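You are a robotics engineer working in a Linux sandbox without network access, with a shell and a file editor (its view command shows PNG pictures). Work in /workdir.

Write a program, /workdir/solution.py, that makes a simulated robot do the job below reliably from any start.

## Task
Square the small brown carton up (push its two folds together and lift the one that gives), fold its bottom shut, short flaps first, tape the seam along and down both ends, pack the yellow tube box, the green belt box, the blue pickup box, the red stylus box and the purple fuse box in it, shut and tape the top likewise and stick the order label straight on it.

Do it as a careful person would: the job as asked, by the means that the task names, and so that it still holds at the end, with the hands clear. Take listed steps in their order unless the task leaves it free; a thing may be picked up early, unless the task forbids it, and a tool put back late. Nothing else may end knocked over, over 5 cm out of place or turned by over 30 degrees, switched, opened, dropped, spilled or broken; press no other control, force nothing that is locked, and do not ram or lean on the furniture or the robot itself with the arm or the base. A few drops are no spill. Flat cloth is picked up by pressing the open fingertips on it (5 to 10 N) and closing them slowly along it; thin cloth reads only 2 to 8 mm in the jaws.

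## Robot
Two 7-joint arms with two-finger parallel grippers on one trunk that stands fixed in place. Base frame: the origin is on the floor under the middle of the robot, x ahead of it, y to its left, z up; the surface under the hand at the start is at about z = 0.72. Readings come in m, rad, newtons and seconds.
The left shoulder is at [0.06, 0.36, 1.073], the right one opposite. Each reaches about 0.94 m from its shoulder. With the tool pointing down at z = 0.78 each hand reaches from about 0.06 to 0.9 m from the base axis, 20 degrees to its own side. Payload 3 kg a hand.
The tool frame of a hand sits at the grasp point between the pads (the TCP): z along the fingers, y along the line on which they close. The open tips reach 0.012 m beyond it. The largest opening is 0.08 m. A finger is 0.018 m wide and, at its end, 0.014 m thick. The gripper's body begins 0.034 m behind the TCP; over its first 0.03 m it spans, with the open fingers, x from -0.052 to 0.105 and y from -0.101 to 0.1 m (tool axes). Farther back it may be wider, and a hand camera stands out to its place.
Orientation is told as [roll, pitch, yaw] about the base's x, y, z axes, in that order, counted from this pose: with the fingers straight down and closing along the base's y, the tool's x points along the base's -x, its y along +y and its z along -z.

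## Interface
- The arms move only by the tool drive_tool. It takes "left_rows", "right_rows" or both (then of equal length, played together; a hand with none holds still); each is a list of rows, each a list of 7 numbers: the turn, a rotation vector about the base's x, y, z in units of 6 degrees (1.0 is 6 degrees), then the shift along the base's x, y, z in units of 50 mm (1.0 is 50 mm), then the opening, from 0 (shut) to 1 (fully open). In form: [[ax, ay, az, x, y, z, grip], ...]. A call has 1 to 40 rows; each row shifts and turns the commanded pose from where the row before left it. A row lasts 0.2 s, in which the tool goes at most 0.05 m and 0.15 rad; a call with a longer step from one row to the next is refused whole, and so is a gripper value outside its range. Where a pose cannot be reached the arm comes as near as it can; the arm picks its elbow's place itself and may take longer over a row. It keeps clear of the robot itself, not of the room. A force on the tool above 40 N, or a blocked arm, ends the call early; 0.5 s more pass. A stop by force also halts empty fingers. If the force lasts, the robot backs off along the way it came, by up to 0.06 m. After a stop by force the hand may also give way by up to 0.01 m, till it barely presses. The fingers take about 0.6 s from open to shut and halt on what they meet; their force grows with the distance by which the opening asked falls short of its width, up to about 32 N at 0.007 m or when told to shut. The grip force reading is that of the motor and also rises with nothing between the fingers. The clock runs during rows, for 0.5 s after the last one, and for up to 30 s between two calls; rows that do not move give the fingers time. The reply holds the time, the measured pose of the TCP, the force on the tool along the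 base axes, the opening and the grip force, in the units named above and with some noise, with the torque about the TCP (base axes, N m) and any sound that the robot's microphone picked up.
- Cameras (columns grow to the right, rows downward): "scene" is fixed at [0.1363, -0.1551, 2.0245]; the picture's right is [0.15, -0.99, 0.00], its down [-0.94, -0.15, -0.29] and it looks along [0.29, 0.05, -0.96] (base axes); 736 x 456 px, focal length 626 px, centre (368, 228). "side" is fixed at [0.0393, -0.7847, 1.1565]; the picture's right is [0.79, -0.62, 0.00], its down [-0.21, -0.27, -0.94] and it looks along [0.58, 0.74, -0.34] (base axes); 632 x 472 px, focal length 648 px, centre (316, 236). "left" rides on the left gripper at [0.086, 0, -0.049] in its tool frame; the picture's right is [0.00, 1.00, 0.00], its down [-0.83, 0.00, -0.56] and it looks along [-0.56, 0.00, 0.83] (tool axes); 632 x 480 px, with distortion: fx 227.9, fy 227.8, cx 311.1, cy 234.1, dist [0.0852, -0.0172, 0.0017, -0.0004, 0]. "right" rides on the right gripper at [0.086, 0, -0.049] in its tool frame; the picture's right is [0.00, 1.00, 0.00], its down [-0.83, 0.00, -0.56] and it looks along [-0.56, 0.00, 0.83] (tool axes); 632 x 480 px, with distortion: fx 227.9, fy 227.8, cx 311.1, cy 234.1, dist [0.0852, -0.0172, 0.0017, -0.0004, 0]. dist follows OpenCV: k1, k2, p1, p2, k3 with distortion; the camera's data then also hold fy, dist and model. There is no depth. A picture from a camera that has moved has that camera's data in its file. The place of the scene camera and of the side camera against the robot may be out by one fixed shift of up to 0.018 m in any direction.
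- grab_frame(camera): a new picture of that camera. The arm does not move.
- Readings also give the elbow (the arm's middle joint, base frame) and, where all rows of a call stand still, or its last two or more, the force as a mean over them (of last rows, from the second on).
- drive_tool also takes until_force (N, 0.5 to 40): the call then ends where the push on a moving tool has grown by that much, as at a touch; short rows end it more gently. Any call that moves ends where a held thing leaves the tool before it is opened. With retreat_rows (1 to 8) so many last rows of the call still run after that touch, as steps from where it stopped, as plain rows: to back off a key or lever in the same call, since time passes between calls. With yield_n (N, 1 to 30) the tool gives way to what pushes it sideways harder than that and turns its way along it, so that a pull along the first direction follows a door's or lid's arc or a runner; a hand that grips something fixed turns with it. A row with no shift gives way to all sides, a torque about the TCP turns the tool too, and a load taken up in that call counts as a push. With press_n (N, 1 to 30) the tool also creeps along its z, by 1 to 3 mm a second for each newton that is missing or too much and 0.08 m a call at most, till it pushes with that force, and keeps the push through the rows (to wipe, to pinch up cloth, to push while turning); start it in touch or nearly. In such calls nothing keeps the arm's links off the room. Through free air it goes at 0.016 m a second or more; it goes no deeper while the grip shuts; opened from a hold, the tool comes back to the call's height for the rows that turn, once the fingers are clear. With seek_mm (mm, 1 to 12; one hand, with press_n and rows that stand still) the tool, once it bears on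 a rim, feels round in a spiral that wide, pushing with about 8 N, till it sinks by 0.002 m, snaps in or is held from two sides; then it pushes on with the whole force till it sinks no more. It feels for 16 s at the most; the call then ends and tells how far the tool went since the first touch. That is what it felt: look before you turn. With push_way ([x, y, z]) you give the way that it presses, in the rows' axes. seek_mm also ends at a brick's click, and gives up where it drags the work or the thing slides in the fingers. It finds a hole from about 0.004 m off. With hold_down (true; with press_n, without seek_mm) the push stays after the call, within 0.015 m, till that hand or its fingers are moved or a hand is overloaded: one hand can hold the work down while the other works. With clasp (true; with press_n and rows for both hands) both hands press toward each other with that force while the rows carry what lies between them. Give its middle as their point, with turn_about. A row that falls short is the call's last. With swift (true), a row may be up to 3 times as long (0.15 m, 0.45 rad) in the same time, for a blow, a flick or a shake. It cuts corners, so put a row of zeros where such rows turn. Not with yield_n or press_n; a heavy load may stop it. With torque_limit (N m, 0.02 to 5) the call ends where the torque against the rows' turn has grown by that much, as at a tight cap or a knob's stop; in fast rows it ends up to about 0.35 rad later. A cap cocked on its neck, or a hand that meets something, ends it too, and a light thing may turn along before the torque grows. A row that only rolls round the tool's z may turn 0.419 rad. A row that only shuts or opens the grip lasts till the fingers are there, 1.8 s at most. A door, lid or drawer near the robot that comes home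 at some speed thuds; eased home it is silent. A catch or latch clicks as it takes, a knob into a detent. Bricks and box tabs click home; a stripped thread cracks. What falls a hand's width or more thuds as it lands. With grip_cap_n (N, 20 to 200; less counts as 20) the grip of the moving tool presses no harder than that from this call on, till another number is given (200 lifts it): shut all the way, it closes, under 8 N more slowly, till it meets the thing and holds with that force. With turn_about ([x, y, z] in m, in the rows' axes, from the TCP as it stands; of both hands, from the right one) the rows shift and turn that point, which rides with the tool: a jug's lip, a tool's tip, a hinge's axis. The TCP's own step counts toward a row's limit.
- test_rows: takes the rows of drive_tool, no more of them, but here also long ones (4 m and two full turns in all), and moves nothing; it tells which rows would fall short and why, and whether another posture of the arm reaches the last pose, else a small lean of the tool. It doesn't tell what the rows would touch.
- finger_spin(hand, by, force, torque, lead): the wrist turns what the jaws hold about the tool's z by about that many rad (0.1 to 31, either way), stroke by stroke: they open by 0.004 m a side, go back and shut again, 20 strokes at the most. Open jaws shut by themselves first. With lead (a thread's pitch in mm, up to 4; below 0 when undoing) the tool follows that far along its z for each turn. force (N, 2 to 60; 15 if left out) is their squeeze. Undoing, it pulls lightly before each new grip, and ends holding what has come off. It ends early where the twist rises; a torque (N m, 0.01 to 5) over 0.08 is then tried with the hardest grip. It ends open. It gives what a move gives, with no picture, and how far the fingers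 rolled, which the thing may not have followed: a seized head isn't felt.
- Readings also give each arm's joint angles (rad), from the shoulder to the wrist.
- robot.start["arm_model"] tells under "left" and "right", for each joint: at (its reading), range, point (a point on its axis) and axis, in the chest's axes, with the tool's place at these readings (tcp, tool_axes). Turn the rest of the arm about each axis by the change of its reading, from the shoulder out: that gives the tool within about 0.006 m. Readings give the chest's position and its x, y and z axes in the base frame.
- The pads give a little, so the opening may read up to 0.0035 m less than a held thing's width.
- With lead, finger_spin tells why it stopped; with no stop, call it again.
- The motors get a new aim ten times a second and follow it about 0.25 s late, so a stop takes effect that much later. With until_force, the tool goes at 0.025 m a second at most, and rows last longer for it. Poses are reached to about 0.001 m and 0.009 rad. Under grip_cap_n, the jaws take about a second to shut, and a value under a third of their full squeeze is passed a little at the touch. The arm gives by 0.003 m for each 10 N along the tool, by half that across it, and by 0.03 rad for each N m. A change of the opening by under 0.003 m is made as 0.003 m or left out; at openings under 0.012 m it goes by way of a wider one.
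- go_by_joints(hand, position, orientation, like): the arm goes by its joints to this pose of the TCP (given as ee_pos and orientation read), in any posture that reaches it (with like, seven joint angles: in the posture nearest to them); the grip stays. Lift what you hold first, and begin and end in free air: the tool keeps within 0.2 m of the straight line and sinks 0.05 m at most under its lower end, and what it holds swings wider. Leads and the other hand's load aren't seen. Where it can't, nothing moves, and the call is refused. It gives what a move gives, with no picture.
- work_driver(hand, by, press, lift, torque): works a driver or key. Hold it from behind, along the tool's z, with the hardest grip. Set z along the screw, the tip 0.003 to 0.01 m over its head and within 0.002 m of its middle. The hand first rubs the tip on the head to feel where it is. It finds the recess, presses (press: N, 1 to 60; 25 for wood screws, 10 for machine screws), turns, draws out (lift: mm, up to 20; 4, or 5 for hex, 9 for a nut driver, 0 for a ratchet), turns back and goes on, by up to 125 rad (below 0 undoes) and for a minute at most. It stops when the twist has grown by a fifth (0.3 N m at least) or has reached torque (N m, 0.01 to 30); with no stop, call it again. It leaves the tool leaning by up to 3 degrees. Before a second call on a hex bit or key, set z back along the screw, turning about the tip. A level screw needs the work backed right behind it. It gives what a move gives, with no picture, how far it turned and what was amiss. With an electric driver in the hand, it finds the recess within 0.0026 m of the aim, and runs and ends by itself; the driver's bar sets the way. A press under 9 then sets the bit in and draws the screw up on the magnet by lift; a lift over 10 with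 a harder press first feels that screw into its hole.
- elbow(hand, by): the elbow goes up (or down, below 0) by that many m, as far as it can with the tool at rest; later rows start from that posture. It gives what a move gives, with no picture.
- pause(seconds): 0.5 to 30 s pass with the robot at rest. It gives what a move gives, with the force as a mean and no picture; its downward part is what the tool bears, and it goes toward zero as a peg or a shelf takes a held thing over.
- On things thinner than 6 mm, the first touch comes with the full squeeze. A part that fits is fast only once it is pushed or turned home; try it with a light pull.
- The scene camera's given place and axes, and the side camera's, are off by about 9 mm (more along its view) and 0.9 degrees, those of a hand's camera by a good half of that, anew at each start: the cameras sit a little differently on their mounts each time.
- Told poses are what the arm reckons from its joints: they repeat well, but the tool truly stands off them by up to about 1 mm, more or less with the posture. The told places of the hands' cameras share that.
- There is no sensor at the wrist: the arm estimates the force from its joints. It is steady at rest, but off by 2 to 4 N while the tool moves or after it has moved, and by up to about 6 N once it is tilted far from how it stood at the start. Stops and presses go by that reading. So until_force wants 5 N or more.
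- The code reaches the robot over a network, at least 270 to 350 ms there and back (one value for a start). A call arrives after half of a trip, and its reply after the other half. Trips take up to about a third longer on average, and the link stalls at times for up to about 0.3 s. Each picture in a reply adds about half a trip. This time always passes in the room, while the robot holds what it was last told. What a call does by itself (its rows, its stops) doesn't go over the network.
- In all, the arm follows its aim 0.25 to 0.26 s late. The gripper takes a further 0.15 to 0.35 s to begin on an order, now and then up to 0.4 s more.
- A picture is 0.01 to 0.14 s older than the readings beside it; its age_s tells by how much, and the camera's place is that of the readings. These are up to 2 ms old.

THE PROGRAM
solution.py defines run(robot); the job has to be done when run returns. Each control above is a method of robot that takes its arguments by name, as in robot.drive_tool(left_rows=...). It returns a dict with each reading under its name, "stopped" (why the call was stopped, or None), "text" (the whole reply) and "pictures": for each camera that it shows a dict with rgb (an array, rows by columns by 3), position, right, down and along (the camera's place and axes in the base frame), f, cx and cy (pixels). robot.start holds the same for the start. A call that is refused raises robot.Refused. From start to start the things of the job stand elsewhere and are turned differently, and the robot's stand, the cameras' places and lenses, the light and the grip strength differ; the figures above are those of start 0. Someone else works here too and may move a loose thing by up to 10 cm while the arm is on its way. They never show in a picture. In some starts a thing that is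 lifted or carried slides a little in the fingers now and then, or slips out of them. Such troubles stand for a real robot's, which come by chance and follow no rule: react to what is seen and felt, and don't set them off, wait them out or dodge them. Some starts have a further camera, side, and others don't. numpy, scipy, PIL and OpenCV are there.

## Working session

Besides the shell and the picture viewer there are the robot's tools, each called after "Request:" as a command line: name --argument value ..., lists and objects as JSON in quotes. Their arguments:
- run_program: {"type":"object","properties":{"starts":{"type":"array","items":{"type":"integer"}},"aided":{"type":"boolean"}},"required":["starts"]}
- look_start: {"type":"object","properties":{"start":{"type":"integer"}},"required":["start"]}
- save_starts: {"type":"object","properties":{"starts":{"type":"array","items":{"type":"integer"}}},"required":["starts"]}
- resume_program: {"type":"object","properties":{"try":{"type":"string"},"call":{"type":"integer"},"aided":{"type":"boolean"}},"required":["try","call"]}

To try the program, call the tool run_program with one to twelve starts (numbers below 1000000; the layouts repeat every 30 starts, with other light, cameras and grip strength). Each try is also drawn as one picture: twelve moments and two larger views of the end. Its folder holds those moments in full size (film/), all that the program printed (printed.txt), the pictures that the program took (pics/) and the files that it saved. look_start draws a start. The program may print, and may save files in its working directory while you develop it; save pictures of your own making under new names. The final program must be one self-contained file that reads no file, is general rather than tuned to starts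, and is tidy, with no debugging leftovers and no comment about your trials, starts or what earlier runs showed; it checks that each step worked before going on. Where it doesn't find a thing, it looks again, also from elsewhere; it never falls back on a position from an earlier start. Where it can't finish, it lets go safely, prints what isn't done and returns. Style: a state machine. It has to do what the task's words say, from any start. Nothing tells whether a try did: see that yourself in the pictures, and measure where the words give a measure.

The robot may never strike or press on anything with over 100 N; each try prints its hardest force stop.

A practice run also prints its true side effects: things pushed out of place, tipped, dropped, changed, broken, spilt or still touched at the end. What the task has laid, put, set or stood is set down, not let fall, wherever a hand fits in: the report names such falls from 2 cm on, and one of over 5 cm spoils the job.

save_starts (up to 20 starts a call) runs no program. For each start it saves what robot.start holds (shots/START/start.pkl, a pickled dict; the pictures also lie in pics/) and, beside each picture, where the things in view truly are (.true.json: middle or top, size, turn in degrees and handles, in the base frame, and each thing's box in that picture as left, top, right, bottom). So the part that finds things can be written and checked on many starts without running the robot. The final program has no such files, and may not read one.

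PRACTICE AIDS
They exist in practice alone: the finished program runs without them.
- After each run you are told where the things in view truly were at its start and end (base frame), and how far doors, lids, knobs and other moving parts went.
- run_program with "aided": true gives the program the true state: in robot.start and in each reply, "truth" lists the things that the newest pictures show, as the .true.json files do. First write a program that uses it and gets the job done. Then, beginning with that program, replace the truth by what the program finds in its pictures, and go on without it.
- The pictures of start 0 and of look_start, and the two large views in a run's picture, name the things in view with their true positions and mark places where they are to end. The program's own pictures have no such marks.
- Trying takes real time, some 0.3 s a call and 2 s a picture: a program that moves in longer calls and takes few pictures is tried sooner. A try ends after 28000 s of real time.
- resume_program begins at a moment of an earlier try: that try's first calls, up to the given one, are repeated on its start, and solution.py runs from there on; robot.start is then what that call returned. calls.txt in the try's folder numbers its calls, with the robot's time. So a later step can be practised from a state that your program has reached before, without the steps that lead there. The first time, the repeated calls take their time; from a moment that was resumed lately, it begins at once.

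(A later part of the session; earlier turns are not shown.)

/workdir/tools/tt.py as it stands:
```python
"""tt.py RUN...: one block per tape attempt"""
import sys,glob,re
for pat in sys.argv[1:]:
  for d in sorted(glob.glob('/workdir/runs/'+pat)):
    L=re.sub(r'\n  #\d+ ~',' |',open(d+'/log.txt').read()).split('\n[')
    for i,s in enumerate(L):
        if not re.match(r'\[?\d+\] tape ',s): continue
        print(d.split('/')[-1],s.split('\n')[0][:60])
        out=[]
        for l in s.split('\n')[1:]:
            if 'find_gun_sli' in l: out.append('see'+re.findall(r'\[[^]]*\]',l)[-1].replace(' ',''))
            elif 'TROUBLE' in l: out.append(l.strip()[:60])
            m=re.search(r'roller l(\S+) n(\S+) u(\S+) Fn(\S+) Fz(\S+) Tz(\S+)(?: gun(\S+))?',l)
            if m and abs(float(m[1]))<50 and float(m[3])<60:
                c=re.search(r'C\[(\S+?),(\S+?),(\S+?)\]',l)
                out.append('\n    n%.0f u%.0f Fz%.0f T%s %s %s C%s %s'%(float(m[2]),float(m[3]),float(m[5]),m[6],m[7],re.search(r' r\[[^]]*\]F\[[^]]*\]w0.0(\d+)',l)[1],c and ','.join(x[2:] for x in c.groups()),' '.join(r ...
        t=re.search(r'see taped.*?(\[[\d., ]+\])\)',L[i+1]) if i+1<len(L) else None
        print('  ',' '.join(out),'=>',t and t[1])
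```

```bash
cd /workdir && ls && wc -l src/*.py && cat dev/h_opt.py && python tools/tt.py '066_*'
```

```text
__pycache__
build.sh
cal
dev
k
pics
runs
shots
solution.py
src
src_064
start0
tools
v
  139 src/00_head.py
  195 src/10_arms.py
  122 src/20_things.py
  131 src/25_fit.py
  426 src/30_eyes.py
  119 src/40_grasps.py
  197 src/50_paths.py
  646 src/60_job.py
 1975 total

STOP_AT=('tip_over',None); MAX_TROUBLES=4; SLOPE=30
066_start1 8] tape t=118 inverted 0.599 0.033 y89.3 s3 [90 89 90 90]
   
    n-135 u41 Fz1 T-0.05 [27,-18,15] 218 C595,.039,841  see[-0.5,-0.0,0.2] 
    n-106 u-14 Fz1 T-0.59 [27,-19,15] 227 C595,.039,841  
    n-126 u-13 Fz2 T-0.08 [28,-18,15] 218 C595,.039,841  
    n-99 u-15 Fz0 T-0.61 [27,-20,14] 234 C595,.039,841  
    n-127 u-14 Fz1 T0.10 [30,-18,15] 218 C595,.039,841  
    n-91 u-14 Fz1 T-0.69 [30,-22,14] 246 C595,.039,841  
    n-127 u-14 Fz0 T0.00 [33,-18,14] 218 C595,.039,841  TROUBLE the tape did not catch => None
066_start1 11] tape t=198 inverted 0.595 0.040 y85.5 s2 [90 89 89 89]
   
    n-134 u42 Fz-0 T-0.13 [27,-18,15] 218 C587,.033,841  see[-0.8,-0.0,0.5] 
    n-106 u-15 Fz1 T-0.65 [27,-19,16] 225 C587,.032,842 rip  
    n-50 u14 Fz10 T-0.13 [28,-18,16] 218 C587,.032,841 rip  
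    n41 u14 Fz11 T0.25 [28,-17,16] 218 C587,.035,841 rip  
    n124 u-2 Fz1 T0.21 [28,-17,16] 218 C587,.035,842 rip  
    n109 u-50 Fz1 T0.43 [30,-16,16] 228 C587,.035,842  
    n120 u-63 Fz2 T0.25 [30,-15,16] 228 C587,.035,841  
    n120 u-63 Fz4 T0.51 [30,-16,15] 23 C588,.035,841  
    n119 u-62 Fz10 T0.44 [30,-15,16] 23 C588,.035,841  
    n116 u-61 Fz10 T0.35 [30,-15,15] 234 C588,.035,841  => [9.4, 8.1, 44.4, 42.8, 41.7, 1.3]
066_start1 13] tape t=274 inverted 0.596 0.031 y86.4 s4 [90 87 85 84]
   
    n-134 u42 Fz1 T-0.00 [27,-17,18] 218 C589,.039,841  see[1.1,-0.0,2.7] 
    n-105 u-14 Fz1 T-0.63 [27,-19,18] 227 C589,.039,841  
    n-127 u-14 Fz1 T-0.08 [29,-17,17] 218 C589,.039,841  
    n-99 u-14 Fz0 T-0.75 [28,-20,17] 234 C589,.039,841  
    n-127 u-13 Fz1 T-0.02 [30,-17,16] 218 C589,.039,841  
    n-90 u-14 Fz1 T-0.68 [30,-22,17] 246 C589,.039,841 rip  
    n-51 u18 Fz23 T-0.05 [34,-17,16] 218 C589,.039,841 rip, rip  
    n39 u18 Fz25 T0.02 [34,-18,16] 218 C588,.038,841 rip  
    n123 u-2 Fz2 T0.11 [35,-16,16] 225 C588,.039,841 rip  
    n108 u-51 Fz1 T0.46 [36,-14,16] 237 C589,.039,841  
    n123 u-62 Fz8 T0.50 [37,-14,16] 234 C589,.039,841  
    n122 u-61 Fz11 T0.45 [36,-14,16] 237 C589,.038,841  
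    n120 u-60 Fz14 T0.35 [37,-13,16] 239 C59,.038,841  
    n117 u-59 Fz17 T0.44 [36,-12,16] 246 C591,.038,841  => [9.7, 0.0, 0.0, 0.0, 0.0, 1.2]
066_start13 10] tape t=186 inverted 0.548 -0.015 y99.0 s2 [90 89 90 90]
   
    n-134 u41 Fz-8 T0.20 [26,-17,14] 218 C556,.085,841  see[0.6,-0.0,-0.2] 
    n-107 u-15 Fz-7 T-0.61 [26,-19,15] 222 C556,.086,842 rip  
    n-49 u12 Fz1 T0.21 [27,-17,15] 218 C556,.086,841 rip  
    n41 u12 Fz3 T0.46 [28,-18,14] 218 C556,.085,841 rip  
    n123 u-3 Fz-7 T0.27 [28,-17,15] 218 C556,.085,841 rip  
    n109 u-51 Fz-8 T0.78 [30,-16,14] 226 C556,.085,841 rip  
    n120 u-64 Fz-7 T0.46 [29,-16,15] 226 C557,.085,841  
    n120 u-64 Fz-2 T0.69 [30,-17,15] 226 C557,.085,841  
    n119 u-62 Fz1 T0.85 [29,-16,14] 226 C557,.084,841  
    n116 u-62 Fz5 T0.70 [30,-14,14] 234 C557,.084,841  => [9.5, 13.7, 37.9, 43.3, 42.4, 24.5]
```

```bash
cd /workdir && cat src/00_head.py src/10_arms.py
```

```text
"""Erect, pack, tape and label a small carton with two arms.

The job is a state machine. After each action both hand cameras look at the carton, a model of it
is fitted to the pictures, and what is seen decides the next state. Lengths are in metres, angles
in degrees, and places in the robot's base frame unless told otherwise.
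"""
import functools
import itertools
import math
from collections import Counter
from dataclasses import dataclass, replace
from operator import itemgetter

import cv2
import numpy as np
from scipy.spatial.transform import Rotation

HANDS = ("left", "right")
X, Y, Z = np.eye(3)
TABLE_TOP, BOARD_TOP = 0.72, 0.73
FIRST = itemgetter(0)


# ------------------------------------------------------------------------------------ geometry

def vec(*values):
    return np.array(values, float)


def unit(v):
    return v / np.linalg.norm(v)


def sincos(angle):
    return math.sin(math.radians(angle)), math.cos(math.radians(angle))


def azimuth(angle):
    """The level unit vector at this angle from the base's x axis."""
    s, c = sincos(angle)
    return vec(c, s, 0)


def bearing(v):
    """The angle of a vector about the vertical."""
    return math.degrees(math.atan2(v[1], v[0]))


def wrap(angle, period=360):
    return (angle + period / 2) % period - period / 2


def turn(rotvec):
    """The matrix of a rotation vector in radians."""
    return cv2.Rodrigues(np.asarray(rotvec, float))[0]


def rot(axis, angle):
    return turn(unit(axis) * math.radians(angle))


def rotvec(R):
    return Rotation.from_matrix(R).as_rotvec()


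def frame(z, x):
    """Right-handed axes with this z, and with x as near as can be to the one given."""
    z = unit(z)
    x = unit(x - z * (x @ z))
    return np.column_stack([x, np.cross(z, x), z])


def ramp(value, low, high):
    return np.clip((value - low) / (high - low), 0, 1)


CORNERS = np.array(list(itertools.product((-1, 1), repeat=3)), float)


@functools.lru_cache(maxsize=None)
def cuboid_edges(size):
    """Spots along the edges of a cuboid, each with its tangent and the normals of its two faces."""
    spots = []
    for k, s, t in itertools.product(range(3), (-1, 1), (-1, 1)):
        along, first, second = np.roll(np.eye(3), -k, axis=0) * vec(1, s, t)[:, None]
        count = min(40, int(size[k] / 0.005))
        spots += [((first + second + along * share) * size / 2, along, first, second)
                  for share in np.linspace(-1, 1, count + 2)[1:-1]]
    return np.array(spots)


@dataclass
class Block:
    """A cuboid, or just a frame: middle, axes (as columns) and edge lengths."""
    p: np.ndarray
    R: np.ndarray
    size: np.ndarray = None

    def point(self, x, y, z):
        return self.p + self.R @ vec(x, y, z)

    def part(self, middle, size):
        return Block(self.point(*middle), self.R, vec(*size))

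    def corners(self):
        return self.p + (CORNERS * self.size / 2) @ self.R.T

    def edges(self):
        spots = cuboid_edges(tuple(self.size)) @ self.R.T
        spots[:, 0] += self.p
        return spots

    def distance(self, points):
        """Distance of each point from the surface, negative inside."""
        d = np.abs((points - self.p) @ self.R) - self.size / 2
        return np.linalg.norm(np.maximum(d, 0), axis=-1) + np.minimum(d.max(axis=-1), 0)

    def entry(self, eye, points):
        """Where rays from an eye enter the block: 1 at their points, infinite if they miss it."""
        start, way = (eye - self.p) @ self.R, (points - eye) @ self.R + 1e-12
        near, far = (-self.size / 2 - start) / way, (self.size / 2 - start) / way
        enter, leave = np.minimum(near, far).max(axis=-1), np.maximum(near, far).min(axis=-1)
        return np.where((0 < enter) & (enter < leave), enter, np.inf)


class Disc(Block):
    """A flat round face in its frame's x-y plane, as wide as its block."""

    def edges(self):
        spokes = [azimuth(angle) for angle in range(0, 360, 6)]
        spots = np.array([(out * self.size[0] / 2, np.cross(Z, out), Z + out / 99, out / 99 - Z)
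                          for out in spokes]) @ self.R.T
        spots[:, 0] += self.p
        return spots

    def entry(self, eye, points):
        return np.full(len(points), np.inf)


# ---------------------------------------------------------------------------------------- arms

OPEN, SHUT = 0.08, 0.0
FAST, SLOW, GENTLE = 0.24, 0.1, 0.02    # tool speeds in m/s
FINGER_TIP = 0.012                      # beyond the grasp point
FINGER_EDGE = 0.009                     # half a finger's width
ROW_TIME, ROW_TURN, ROWS_PER_CALL = 0.2, 0.145, 40
PLAIN_POSTURE = [0.0, 0.0, 0.0, 2.2, 0.0, 0.9, 0.0]
ELBOW_AHEAD = [1.2, 0.6, 0.2, 2.1, -1.6, 1.3, 0.8]      # for the left hand pointing forward


class Trouble(Exception):
    """A step did not go as it should."""


class OutOfReach(Trouble):
    """An arm could not follow its path."""


@dataclass
class Pose:
    """An aim for one hand, the speed to it, and the time to stay there."""
    p: np.ndarray
    R: np.ndarray
    opening: float = None
    speed: float = FAST
    wait: float = 0.0

    def __add__(self, shift):
        return replace(self, p=self.p + shift)

    def __sub__(self, shift):
        return replace(self, p=self.p - shift)

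    def but(self, **changes):
        return replace(self, **changes)

    def back(self, distance):
        """The pose drawn back along the fingers."""
        return self - self.R[:, 2] * distance

    def at_height(self, z):
        return self + Z * (z - self.p[2])


def tip(point, R, opening=None, x=0.0, y=0.0, **how):
    """The pose that puts the spot (x, y) of the fingertips' plane on a point."""
    return Pose(point - R @ vec(x, y, FINGER_TIP), R, opening, **how)


def downward(camera_side, lean=0):
    """Axes of a hand that points down and leans toward the side on which its camera is."""
    s, c = sincos(lean)
    return frame(-Z * c - camera_side * s, camera_side)


def heading(hand, R):
    """The turn of a hand about the vertical, counted the way its wrist can go."""
    middle = -60 if hand == "left" else 60
    return middle + wrap(bearing(-R[:, 0]) - middle)


class Arms:
    """Drives the hands through lists of poses and keeps the latest readings."""

    def __init__(self, robot):
        self.robot = robot
        self.reading = dict(robot.start)
        self.aim = {}
        self.heard = ""         # the sounds during the last move
        for hand in HANDS:
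            squeezing = self.reading[hand + "_grasp_force"] > 5
            self.aim[hand] = self.pose(hand).but(opening=SHUT if squeezing else self.width(hand))

    def pose(self, hand):
        R = Rotation.from_euler("xyz", self.reading[hand + "_orientation"]).as_matrix()
        return Pose(vec(*self.reading[hand + "_ee_pos"]), R @ downward(-X))

    def width(self, hand):
        return self.reading[hand + "_gripper_width"]

    def force(self, hand):
        return vec(*self.reading[hand + "_wrist_force"])

    def settle(self, *hands):
        """Count the next rows from the measured pose; only for hands that touch nothing."""
        for hand in hands:
            self.aim[hand] = self.pose(hand).but(opening=self.aim[hand].opening)

    def move(self, left=None, right=None, **options):
        """Play the paths side by side; None in a path keeps that hand where it is.

        Returns True if a touch asked for by until_force ended the move.
        """
        paths = {hand: path for hand, path in zip(HANDS, (left, right)) if path}
        rows, goal = self._rows(paths)
        self.heard = ""
        for first in range(0, len(rows[next(iter(paths))]), ROWS_PER_CALL):
            last = first + ROWS_PER_CALL
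            part = {hand + "_rows": rows[hand][first:last] for hand in paths}
            reply = self._call(self.robot.drive_tool, **part, **options)
            missed = "out of reach" in reply["text"] and any(
                np.linalg.norm(self.aim[hand].p + np.sum(rows[hand][:last], axis=0)[3:6] * 0.05
                               - self.pose(hand).p) > 0.008 for hand in paths)
            if reply["stopped"] or missed:
                for hand in paths:
                    squeezing = self.reading[hand + "_grasp_force"] > 5
                    self.aim[hand].opening = SHUT if squeezing else self.width(hand)
                self.settle(*paths)
                if "until_force" in options and "as was asked" in str(reply["stopped"]):
                    return True
                raise Trouble(reply["stopped"]) if reply["stopped"] else OutOfReach(
                    "a pose was out of reach")
        self.aim.update(goal)
        return False

    def travel(self, left=None, right=None):
        """Take empty hands through free air, and leave their arms in a plain posture."""
        poses = {hand: pose for hand, pose in zip(HANDS, (left, right)) if pose}
        try:
            self.move(**{hand: [pose] for hand, pose in poses.items()})
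        except OutOfReach:
            pass
        for hand, pose in poses.items():
            joints = self.reading[hand + "_joint angles"]
            wound = abs(joints[2]) > 1.6 or abs(joints[4]) > 1.8 or joints[5] < 0.1
            if wound or np.linalg.norm(self.pose(hand).p - pose.p) > 0.01:
                self.unwind(hand, pose)
        self.settle(*poses)

    def reaches(self, hand, path):
        """Whether the hand can follow a path from where it is."""
        rows = self._rows({hand: path})[0][hand][:ROWS_PER_CALL]
        try:
            return "every row is in reach" in self.robot.test_rows(**{hand + "_rows": rows})["text"]
        except self.robot.Refused:
            return False

    def unwind(self, hand, pose, like=PLAIN_POSTURE):
        """Go through free air to a pose, with the joints as near as can be to given angles."""
        angles = Rotation.from_matrix(pose.R @ downward(-X).T).as_euler("xyz")
        self._call(self.robot.go_by_joints, hand=hand, position=pose.p.tolist(),
                   orientation=angles.tolist(), like=like)
        self.settle(hand)

    def _call(self, control, **arguments):
        try:
            reply = control(**arguments)
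        except self.robot.Refused as refusal:
            raise Trouble(f"a move was refused: {refusal}") from refusal
        self.reading.update(reply)
        self.heard += "".join(line for line in reply["text"].splitlines() if line.startswith("heard"))
        return reply

    def _rows(self, paths):
        """The rows for some paths, and the aims at which they end."""
        now = {hand: self.aim[hand] for hand in paths}
        rows = {hand: [] for hand in paths}
        for goals in itertools.zip_longest(*paths.values()):
            legs = {hand: Leg(hand, now[hand], goal or now[hand].but(wait=0))
                    for hand, goal in zip(paths, goals)}
            count = max(leg.count for leg in legs.values())
            still = round(max(leg.goal.wait for leg in legs.values()) / ROW_TIME)
            for hand, leg in legs.items():
                rows[hand] += leg.rows(count, still)
                now[hand] = leg.goal.but(speed=FAST, wait=0)
        return rows, now


class Leg:
    """The straight way of one hand from a pose to the next."""

    def __init__(self, hand, start, goal):
        self.start = start
        self.goal = goal if goal.opening is not None else goal.but(opening=start.opening)
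        self.shift = goal.p - start.p
        self.swing = np.zeros(3)
        if max(start.R[2, 2], goal.R[2, 2]) < -0.7:
            swing = heading(hand, goal.R) - heading(hand, start.R)
            if abs(swing) > 120:        # the shortest turn may be one that the wrist cannot make
                self.swing = Z * math.radians(swing)
        self.rest = rotvec(turn(-self.swing) @ goal.R @ start.R.T)
        angle = np.linalg.norm(self.swing + self.rest)
        self.count = max(1, math.ceil(np.linalg.norm(self.shift) / (goal.speed * ROW_TIME) - 1e-6),
                         math.ceil(angle / ROW_TURN))

    def rows(self, count, still):
        grip = float(np.clip(self.goal.opening / OPEN, 0, 1))
        turned = [turn(self.swing * f) @ turn(self.rest * f) for f in np.linspace(0, 1, count + 1)]
        shift = (self.shift / count / 0.05).tolist()
        rows = [(np.degrees(rotvec(b @ a.T)) / 6).round(9).tolist() + shift + [grip]
                for a, b in zip(turned, turned[1:])]
        return rows + [[0.0] * 6 + [grip]] * still
```

```bash
cd /workdir && wc -l src/*; wc -c src/*; cat src/60_job.py | head -330
```

```text
  139 src/00_head.py
  195 src/10_arms.py
  122 src/20_things.py
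  131 src/25_fit.py
  426 src/30_eyes.py
  119 src/40_grasps.py
  197 src/50_paths.py
  646 src/60_job.py
 1975 total
 4232 src/00_head.py
 8217 src/10_arms.py
 5319 src/20_things.py
 6587 src/25_fit.py
21463 src/30_eyes.py
 5095 src/40_grasps.py
10213 src/50_paths.py
32691 src/60_job.py
93817 total
# ----------------------------------------------------------------------------------------- job

SQUARE_UP, FOLD_BOTTOM, TAPE_BOTTOM, PACK, FOLD_TOP, TAPE_TOP, STOW_GUN, STICK_LABEL = STEPS = (
    "square the carton up", "fold its bottom shut", "tape its bottom", "pack the boxes",
    "fold its top shut", "tape its top", "put the tape gun back", "stick the label on")
TRIES = {"assess": 60, "pack": 14, "clear": 6, "fold_short": 7, "fold_long": 7, "tape": 7,
         "inspect_tape": 9, "stow_gun": 5}
OTHER_TRIES = 4


class Job:
    """The state machine: each state is a method that returns the name of the next one."""

    def __init__(self, robot):
        self.arms = Arms(robot)
        self.eyes = Eyes(self.arms)
        self.board = self.carton = None
        self.boxes = {}         # where the boxes outside the carton were last seen
        self.packed = []
        self.done = set()
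        self.strips = Counter()     # of tape, by the carton's posture
        self.inspected = set()      # the postures in which taping is over
        self.gun_home = None        # the grasp on the gun where it first lay
        self.gun_slide = None       # how far it has slid in the right hand, while that holds it
        self.visits = Counter()

    def run(self, state):
        while state != "finished":
            self.visits[state] += 1
            if self.visits[state] > TRIES.get(state, OTHER_TRIES):
                print(f"Giving up: '{state}' did not succeed.")
                break
            try:
                state = getattr(self, state)()
            except Trouble as trouble:
                print(f"In '{state}': {trouble}")
                self.withdraw()
                state = "assess" if self.carton else "survey"
        missing = [step for step in STEPS if step not in self.done]
        if missing:
            self.withdraw()
            print("Not done: " + "; ".join(missing) + ".")
        else:
            print("The carton is packed, taped and labelled.")

    # Looking

    def survey(self):
        """Find the board, calibrate the hand cameras on it, and find the carton and the boxes."""
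        arms, eyes = self.arms, self.eyes
        elsewhere = vec(0.04, 0, 0.03) * (self.visits["survey"] - 1)
        arms.travel(*(Pose(vec(0.44, y, 1.06) + elsewhere, downward(-X), OPEN) for y in (0.14, -0.32)))
        views = eyes.look(*HANDS)
        board = eyes.find_board(views)
        if board is None:
            raise Trouble("the board is not in sight")
        middle = Carton("lying", *board.point(-0.02, 0.04, 0)[:2], 0, 88)
        arms.travel(lookout(middle, 1), lookout(middle, -1))
        views += eyes.look(*HANDS)
        arms.travel(Pose(board.point(-0.06, 0.25, 0.24), downward(-X), OPEN),
                    Pose(board.point(-0.09, -0.19, 0.25), downward(-X), OPEN))
        views += eyes.look(*HANDS)
        views, self.board, self.carton = eyes.calibrate(views, board)
        for name in ITEMS:
            self.boxes[name] = eyes.find_box(views, name, self.board)
        return self.next_step()

    def assess(self):
        """Look at the carton from both sides and choose what to do with it."""
        for distance, up in ((0.15, 0.0), (0.22, 0.06), (0.14, 0.14)):
            self.arms.travel(*(lookout(self.carton, side, distance) + Z * up for side in (1, -1)))
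            carton = self.eyes.find_carton(self.eyes.look(*HANDS), self.carton, self.board)
            if carton:
                self.carton = carton
                return self.next_step()
        raise Trouble("the carton is not in sight")

    def see_carton(self, *cameras, flaps_known=False):
        """Measure the carton again from where the hands are."""
        views = self.eyes.look(*cameras)
        carton = self.eyes.find_carton(views, self.carton, self.board, flaps_known)
        if carton is None or carton.posture != self.carton.posture:
            raise Trouble("the carton does not stand as it should")
        self.carton = carton
        return views

    def next_step(self):
        carton = self.carton
        short, long = carton.flaps[:2], carton.flaps[2:]
        if carton.posture == "lying":
            if any(box is None or self.in_the_way(box) for box in self.boxes.values()):
                return "clear"
            if abs(carton.skew) > 14:
                return "square"
            self.done.add(SQUARE_UP)
            return "stand"
        if carton.posture == "on end":
            return "set_upright"
        upright = carton.posture == "upright"
        if min(long) > FOLDED:
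            self.done.add(FOLD_TOP if upright else FOLD_BOTTOM)
            if carton.posture not in self.inspected:
                return "inspect_tape"
            if STOW_GUN not in self.done and self.visits["stow_gun"] < (5 if upright else 2):
                return "stow_gun"
            return "label" if upright else "tip_over"
        if upright and len(self.packed) < len(ITEMS):
            return "spread" if max(long) > -60 else "pack"
        return "fold_short" if min(short) < 50 else "fold_long"

    def withdraw(self):
        """Let go safely and take both hands up."""
        arms = self.arms
        for attempt in (self.return_gun, lambda: self.raise_hand("left"),
                        lambda: self.raise_hand("right")):
            try:
                attempt()
            except Trouble as trouble:
                print(f"While withdrawing: {trouble}")
        arms.settle(*HANDS)

    def raise_hand(self, hand):
        pose = self.arms.aim[hand]
        free = pose.but(opening=min(OPEN, self.arms.width(hand) + 0.01), wait=0.2)
        clear = free.back(0.05).but(speed=SLOW, wait=0)
        above = clear.at_height(max(1.05, clear.p[2])).but(speed=FAST)
        self.arms.move(**{hand: [free, clear, above, above.but(R=downward(-X))]}, grip_cap_n=200)

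    # Erecting

    def workplace(self, posture):
        """The carton at the place on the board where both arms get at it best."""
        x, y = self.board.p[:2]
        low = posture == "upright"      # a low carton has to be farther from the leaflet
        ahead = np.interp(x, [0.46, 0.51, 0.61], [-0.054, -0.055, -0.055] if low
                          else [-0.02, -0.042, -0.055])
        left = np.clip(np.interp(x, [0.51, 0.66], [0.04, -0.04]) - y, 0.02, 0.08)
        x, y, _ = self.board.point(ahead, left, 0)
        yaw = np.interp(x + 0.15 * y, [0.44, 0.555, 0.605], [121, 97, 88])
        return Carton(posture, x, y, yaw)

    def square(self):
        left, right = squaring_paths(self.carton)
        self.arms.move(left[:3], right[:3])
        self.arms.move(left[3:], right[3:])
        shift = self.carton.left * WIDTH * (0.245 - sincos(self.carton.skew)[0] / 2)
        self.carton = replace(self.carton, x=self.carton.x + shift[0], y=self.carton.y + shift[1],
                              skew=5.0)
        return "assess"

    def pinch(self, path):
        """Follow a path with the left hand and shut it on a flap."""
        self.arms.move(path + [path[-1].but(opening=SHUT, wait=0.4)])
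        if not 0.0015 < self.arms.width("left") < 0.006:
            raise Trouble("the flap is not between the fingers")

    def stand(self):
        """Take the lying carton by its upper bottom flap and stand it on its head."""
        carton, goal = self.carton, self.workplace("inverted")
        goal.yaw += 4       # folding the short flaps turns it back
        start, R = carton.middle, carton.R
        s, c = sincos(carton.skew)
        grasp = Pose(start + R @ vec(WIDTH / 2 * c + CARD / 2, -WIDTH / 2 * s, HEIGHT / 2 + 0.048),
                     frame(-R[:, 2], R[:, 1]), 0.048)
        over = Pose(grasp.p + vec(-0.07, 0, 0.1), rot(R[:, 1], 45) @ grasp.R, 0.048)
        self.arms.move([Pose(over.p + vec(0.05, 0.1, 0.06), downward(-X), 0.048)],
                       [lookout(goal, -1, 0.3)])
        self.arms.unwind("left", over + Z * 0.03, ELBOW_AHEAD)
        self.pinch([grasp.back(0.05), grasp.but(speed=0.08)])

        def held(pitch, share, z, **how):
            Q = rot(Z, (goal.yaw - carton.yaw) * share) @ rot(R[:, 1], pitch)
            place = start + (goal.middle - start) * min(1, pitch / 90)
            return carried(grasp, start, vec(place[0], place[1], z), Q, **how)

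        low = goal.middle[2]
        down = held(90, 1, low, speed=GENTLE)
        self.arms.move([held(0, 0, start[2] + 0.04, speed=SLOW), held(20, 0.05, 0.88),
                        held(45, 0.15, 0.89), held(70, 0.3, 0.88), held(90, 0.45, 0.868),
                        held(90, 1, 0.865), held(90, 1, low + 0.012, speed=SLOW), down,
                        down.but(opening=0.032, wait=0.2), (down + Z * 0.07).but(speed=0.15)])
        self.carton = replace(goal, skew=carton.skew)
        return "assess"

    def tip_over(self):
        """Tilt the taped carton away, pinch the flap that rises, and lay the carton on its end."""
        arms, carton, tilt = self.arms, self.carton, 27
        left, near = carton.left, carton.near
        foot = vec(carton.x, carton.y, BOARD_TOP)
        edge, Q = foot - near * 0.099, rot(left, tilt)

        def pressing(angle, press, **how):
            point = edge + rot(left, angle) @ (near * 0.028 - left * 0.01 + Z * (0.157 - press))
            return tip(point, downward(-near), 0.048, x=-FINGER_EDGE, **how)

        grasp = Pose(edge + Q @ near * 0.196 + left * LONG_HINGE - near * 0.028 - Z * 0.011,
                     frame(-near, Z), 0.032)
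        over = Pose(grasp.p + near * 0.06 + Z * 0.15, rot(left, 45) @ grasp.R, 0.032)
        arms.move([Pose(over.p + Z * 0.07 + left * 0.05, downward(azimuth(carton.yaw - 45))), over,
                   grasp.back(0.08) + Z * 0.03, grasp.back(0.08)],
                  [None, pressing(0, -0.12) - left * 0.1, pressing(0, -0.06)])
        arms.move(right=[pressing(0, -0.012, speed=0.08, wait=0.2)])
        arms.settle("right")
        arms.move(right=[pressing(0, 0.004, speed=GENTLE, wait=0.2)])
        arms.move(right=[pressing(angle, 0.004, speed=0.06) for angle in (3, 6, 10, 15, 20, 24, tilt)])
        self.pinch([grasp.back(0.04).but(speed=0.15), grasp.but(speed=0.06)])
        goal = self.workplace("on end")
        start = edge + Q @ (foot + Z * 0.0785 - edge)
        end = goal.middle

        def held(angle, place, **how):
            share = (angle - tilt) / (90 - tilt)
            R = rot(Z, wrap(goal.yaw - carton.yaw) * share) @ rot(left, angle - tilt)
            return carried(grasp, start, place, R, **how)

        down = held(90, end, speed=GENTLE)
        arms.move([None, None, held(tilt, start + Z * 0.02), held(60, end + Z * 0.055),
                   held(90, end + Z * 0.03), held(90, end + Z * 0.012), down,
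                   down.but(opening=0.032, wait=0.2), down.back(0.06).but(speed=0.15)],
                  [pressing(tilt, 0) + Z * 0.05 - left * 0.02, lookout(carton, -1, 0.3)])
        x, y, _ = end - goal.near * 0.0335
        self.carton = replace(goal, x=x, y=y, skew=-carton.skew)
        return "set_upright"

    def set_upright(self):
        """Pinch a top flap of the carton that lies on its end and stand it on its bottom."""
        carton, goal = self.carton, self.workplace("upright")
        left, near = carton.left, carton.near
        start, end = carton.middle + near * 0.0335, goal.middle + Z * 0.0335
        grasp = Pose(start + near * 0.063 + left * LONG_HINGE + Z * 0.019,
                     rot(left, 10) @ frame(-near, Z), 0.048)

        def held(angle, place, **how):
            R = rot(Z, wrap(goal.yaw - carton.yaw) * angle / 90) @ rot(left, angle)
            return carried(grasp, start, place, R, **how)

        self.pinch([carried(grasp.back(0.065), start, start + Z * 0.06, rot(left, 20),
                            opening=0.048), grasp.back(0.055), grasp.but(speed=0.08)])
        down = held(90, end, speed=GENTLE)
        self.arms.move([held(0, start + Z * 0.04), held(45, (start + end) / 2 + Z * 0.063),
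                        held(90, end + Z * 0.055), held(90, end + Z * 0.012), down,
                        down.but(opening=0.024, wait=0.2), down.back(0.1).but(speed=0.15)])
        self.carton = replace(goal, skew=carton.skew)
        return "assess"

    # Flaps

    def fold_short(self):
        carton = self.carton
        peak, hold = (106, 3.0) if carton.posture == "upright" else (120, 1.0)
        side = 1 if carton.y > -0.1 or carton.x < 0.54 else -1
        worker, other = HANDS[::side]
        self.arms.move(**{other: [lookout(carton, -side, 0.28)]})
        for end, angle in ((-1, carton.flaps[1]), (1, carton.flaps[0])):
            if angle < 50:
                self.arms.move(**{worker: short_flap_path(carton, side, end, peak, hold)})
        self.carton = replace(carton, flaps=(62, 62) + carton.flaps[2:])
        return "assess"

    def fold_long(self):
        """Fold the long flaps over the short ones, one hand always holding down what is shut."""
        arms, carton = self.arms, self.carton
        left, upright = carton.left, carton.posture == "upright"
        if upright:
            rising = sweeping_path(carton, -1, 58, lambda angle: np.interp(
                angle, [-70, -20, 30], [0.05, 0, -0.048]))
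            shutting = [long_flap_push(carton, -1, angle, -0.048, 0.052) for angle in (72, 86)]
            shutting.append(long_flap_push(carton, -1, 90, -0.048, 0.052, -0.004, GENTLE))
            pinning = sweeping_path(carton, 1, 60, lambda angle: -0.03)
            pinning += [long_flap_push(carton, 1, 30, -0.03, gap=0.02, speed=FAST),
                        Pose(carton.point(0.17, 0.05, 0.13), downward(azimuth(carton.yaw + 45), 5)),
                        seam_pin(carton, -25, 0.06) + left * 0.02, seam_pin(carton, -25, 0.04),
                        seam_pin(carton, -25, 0.004, speed=SLOW)]
            pinning += [seam_pin(carton, angle, speed=SLOW) for angle in (0, 20, 40, 60, 75, 87)]
            pinning.append(seam_pin(carton, 90, -0.007, speed=GENTLE))
        else:
            rising = dragging_path(carton, -1, 60)
            shutting = [long_flap_drag(carton, -1, angle) for angle in (75, 88)]
            pinning = dragging_path(carton, 1, 90) + [long_flap_drag(carton, 1, 90, 0.0065, GENTLE)]
        hold = tip(carton.point(0.029, 0, 0.001 - SHORT_DROP), downward(left, 12), OPEN,
                   x=FINGER_EDGE, speed=0.08)
        arms.move([(hold + Z * 0.1).but(speed=FAST), (hold + Z * 0.04).but(speed=0.15), hold], rising)
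        arms.move([(hold + Z * 0.04 + left * 0.005).but(speed=FAST),
                   (hold + Z * 0.1 + left * 0.05).but(speed=FAST)], [None, None] + shutting)
        arms.move(pinning)
        lifted = (shutting[-1] + Z * 0.03 - left * 0.01).but(speed=SLOW)
        arms.move(right=[lifted, (lifted + Z * 0.09 - left * 0.12).but(speed=FAST),
                         lookout(carton, -1, 0.2)])
        arms.settle("right")
        self.carton = replace(carton, flaps=(90, 90, 90, 90))
        self.see_carton("right")
        if min(self.carton.flaps[2:]) < FOLDED:
            raise Trouble("the long flaps are not shut")
        self.done.add(FOLD_TOP if upright else FOLD_BOTTOM)
        return "tape"

    def spread(self):
        carton = self.carton
        self.arms.move(spreading_path(carton, 1), spreading_path(carton, -1))
        self.carton = replace(carton, flaps=carton.flaps[:2] + (-85, -85))
        return "assess"

    # Tape

    def search_gun(self):
        """Look for the gun, from one place after another; returns the grasp on it."""
        for x, y, z in ((-0.03, -0.3, 0.22), (-0.1, -0.22, 0.27), (0.02, -0.22, 0.27),
                        (-0.1, -0.4, 0.27)):
            self.arms.travel(right=Pose(self.board.point(x, y, z), downward(-X), OPEN))
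            gun = self.eyes.find_gun(self.eyes.look("right"), self.board)
            if gun:
                grasp = Pose(gun.p, gun.R @ downward(-X))
                self.gun_home = self.gun_home or grasp
                return grasp
        raise Trouble("the tape gun is not in sight")

    def take_gun(self, grasp):
        """Grip the handle with a finger against the roll, which braces the gun in the hand."""
        arms, grasp = self.arms, grasp.but(opening=0.044)
        behind, grasp = grasp - grasp.R[:, 0] * 0.008, grasp + grasp.R[:, 0] * 0.001
        self.done.discard(STOW_GUN)
        arms.move(right=[behind + Z * 0.1, behind + Z * 0.02, behind.but(speed=0.04),
                         grasp.but(speed=GENTLE), grasp.but(opening=SHUT, wait=0.4)])
        if abs(arms.width("right") - 0.022) > 0.004:
            raise Trouble("the gun's handle is not between the fingers")
        self.gun_slide = np.zeros(3)
        lifting = gun_lifting(grasp)
        arms.move(right=lifting + [lifting[-1].at_height(1.0) + X * 0.02, self.gun_beside()])

    def gun_beside(self):
```

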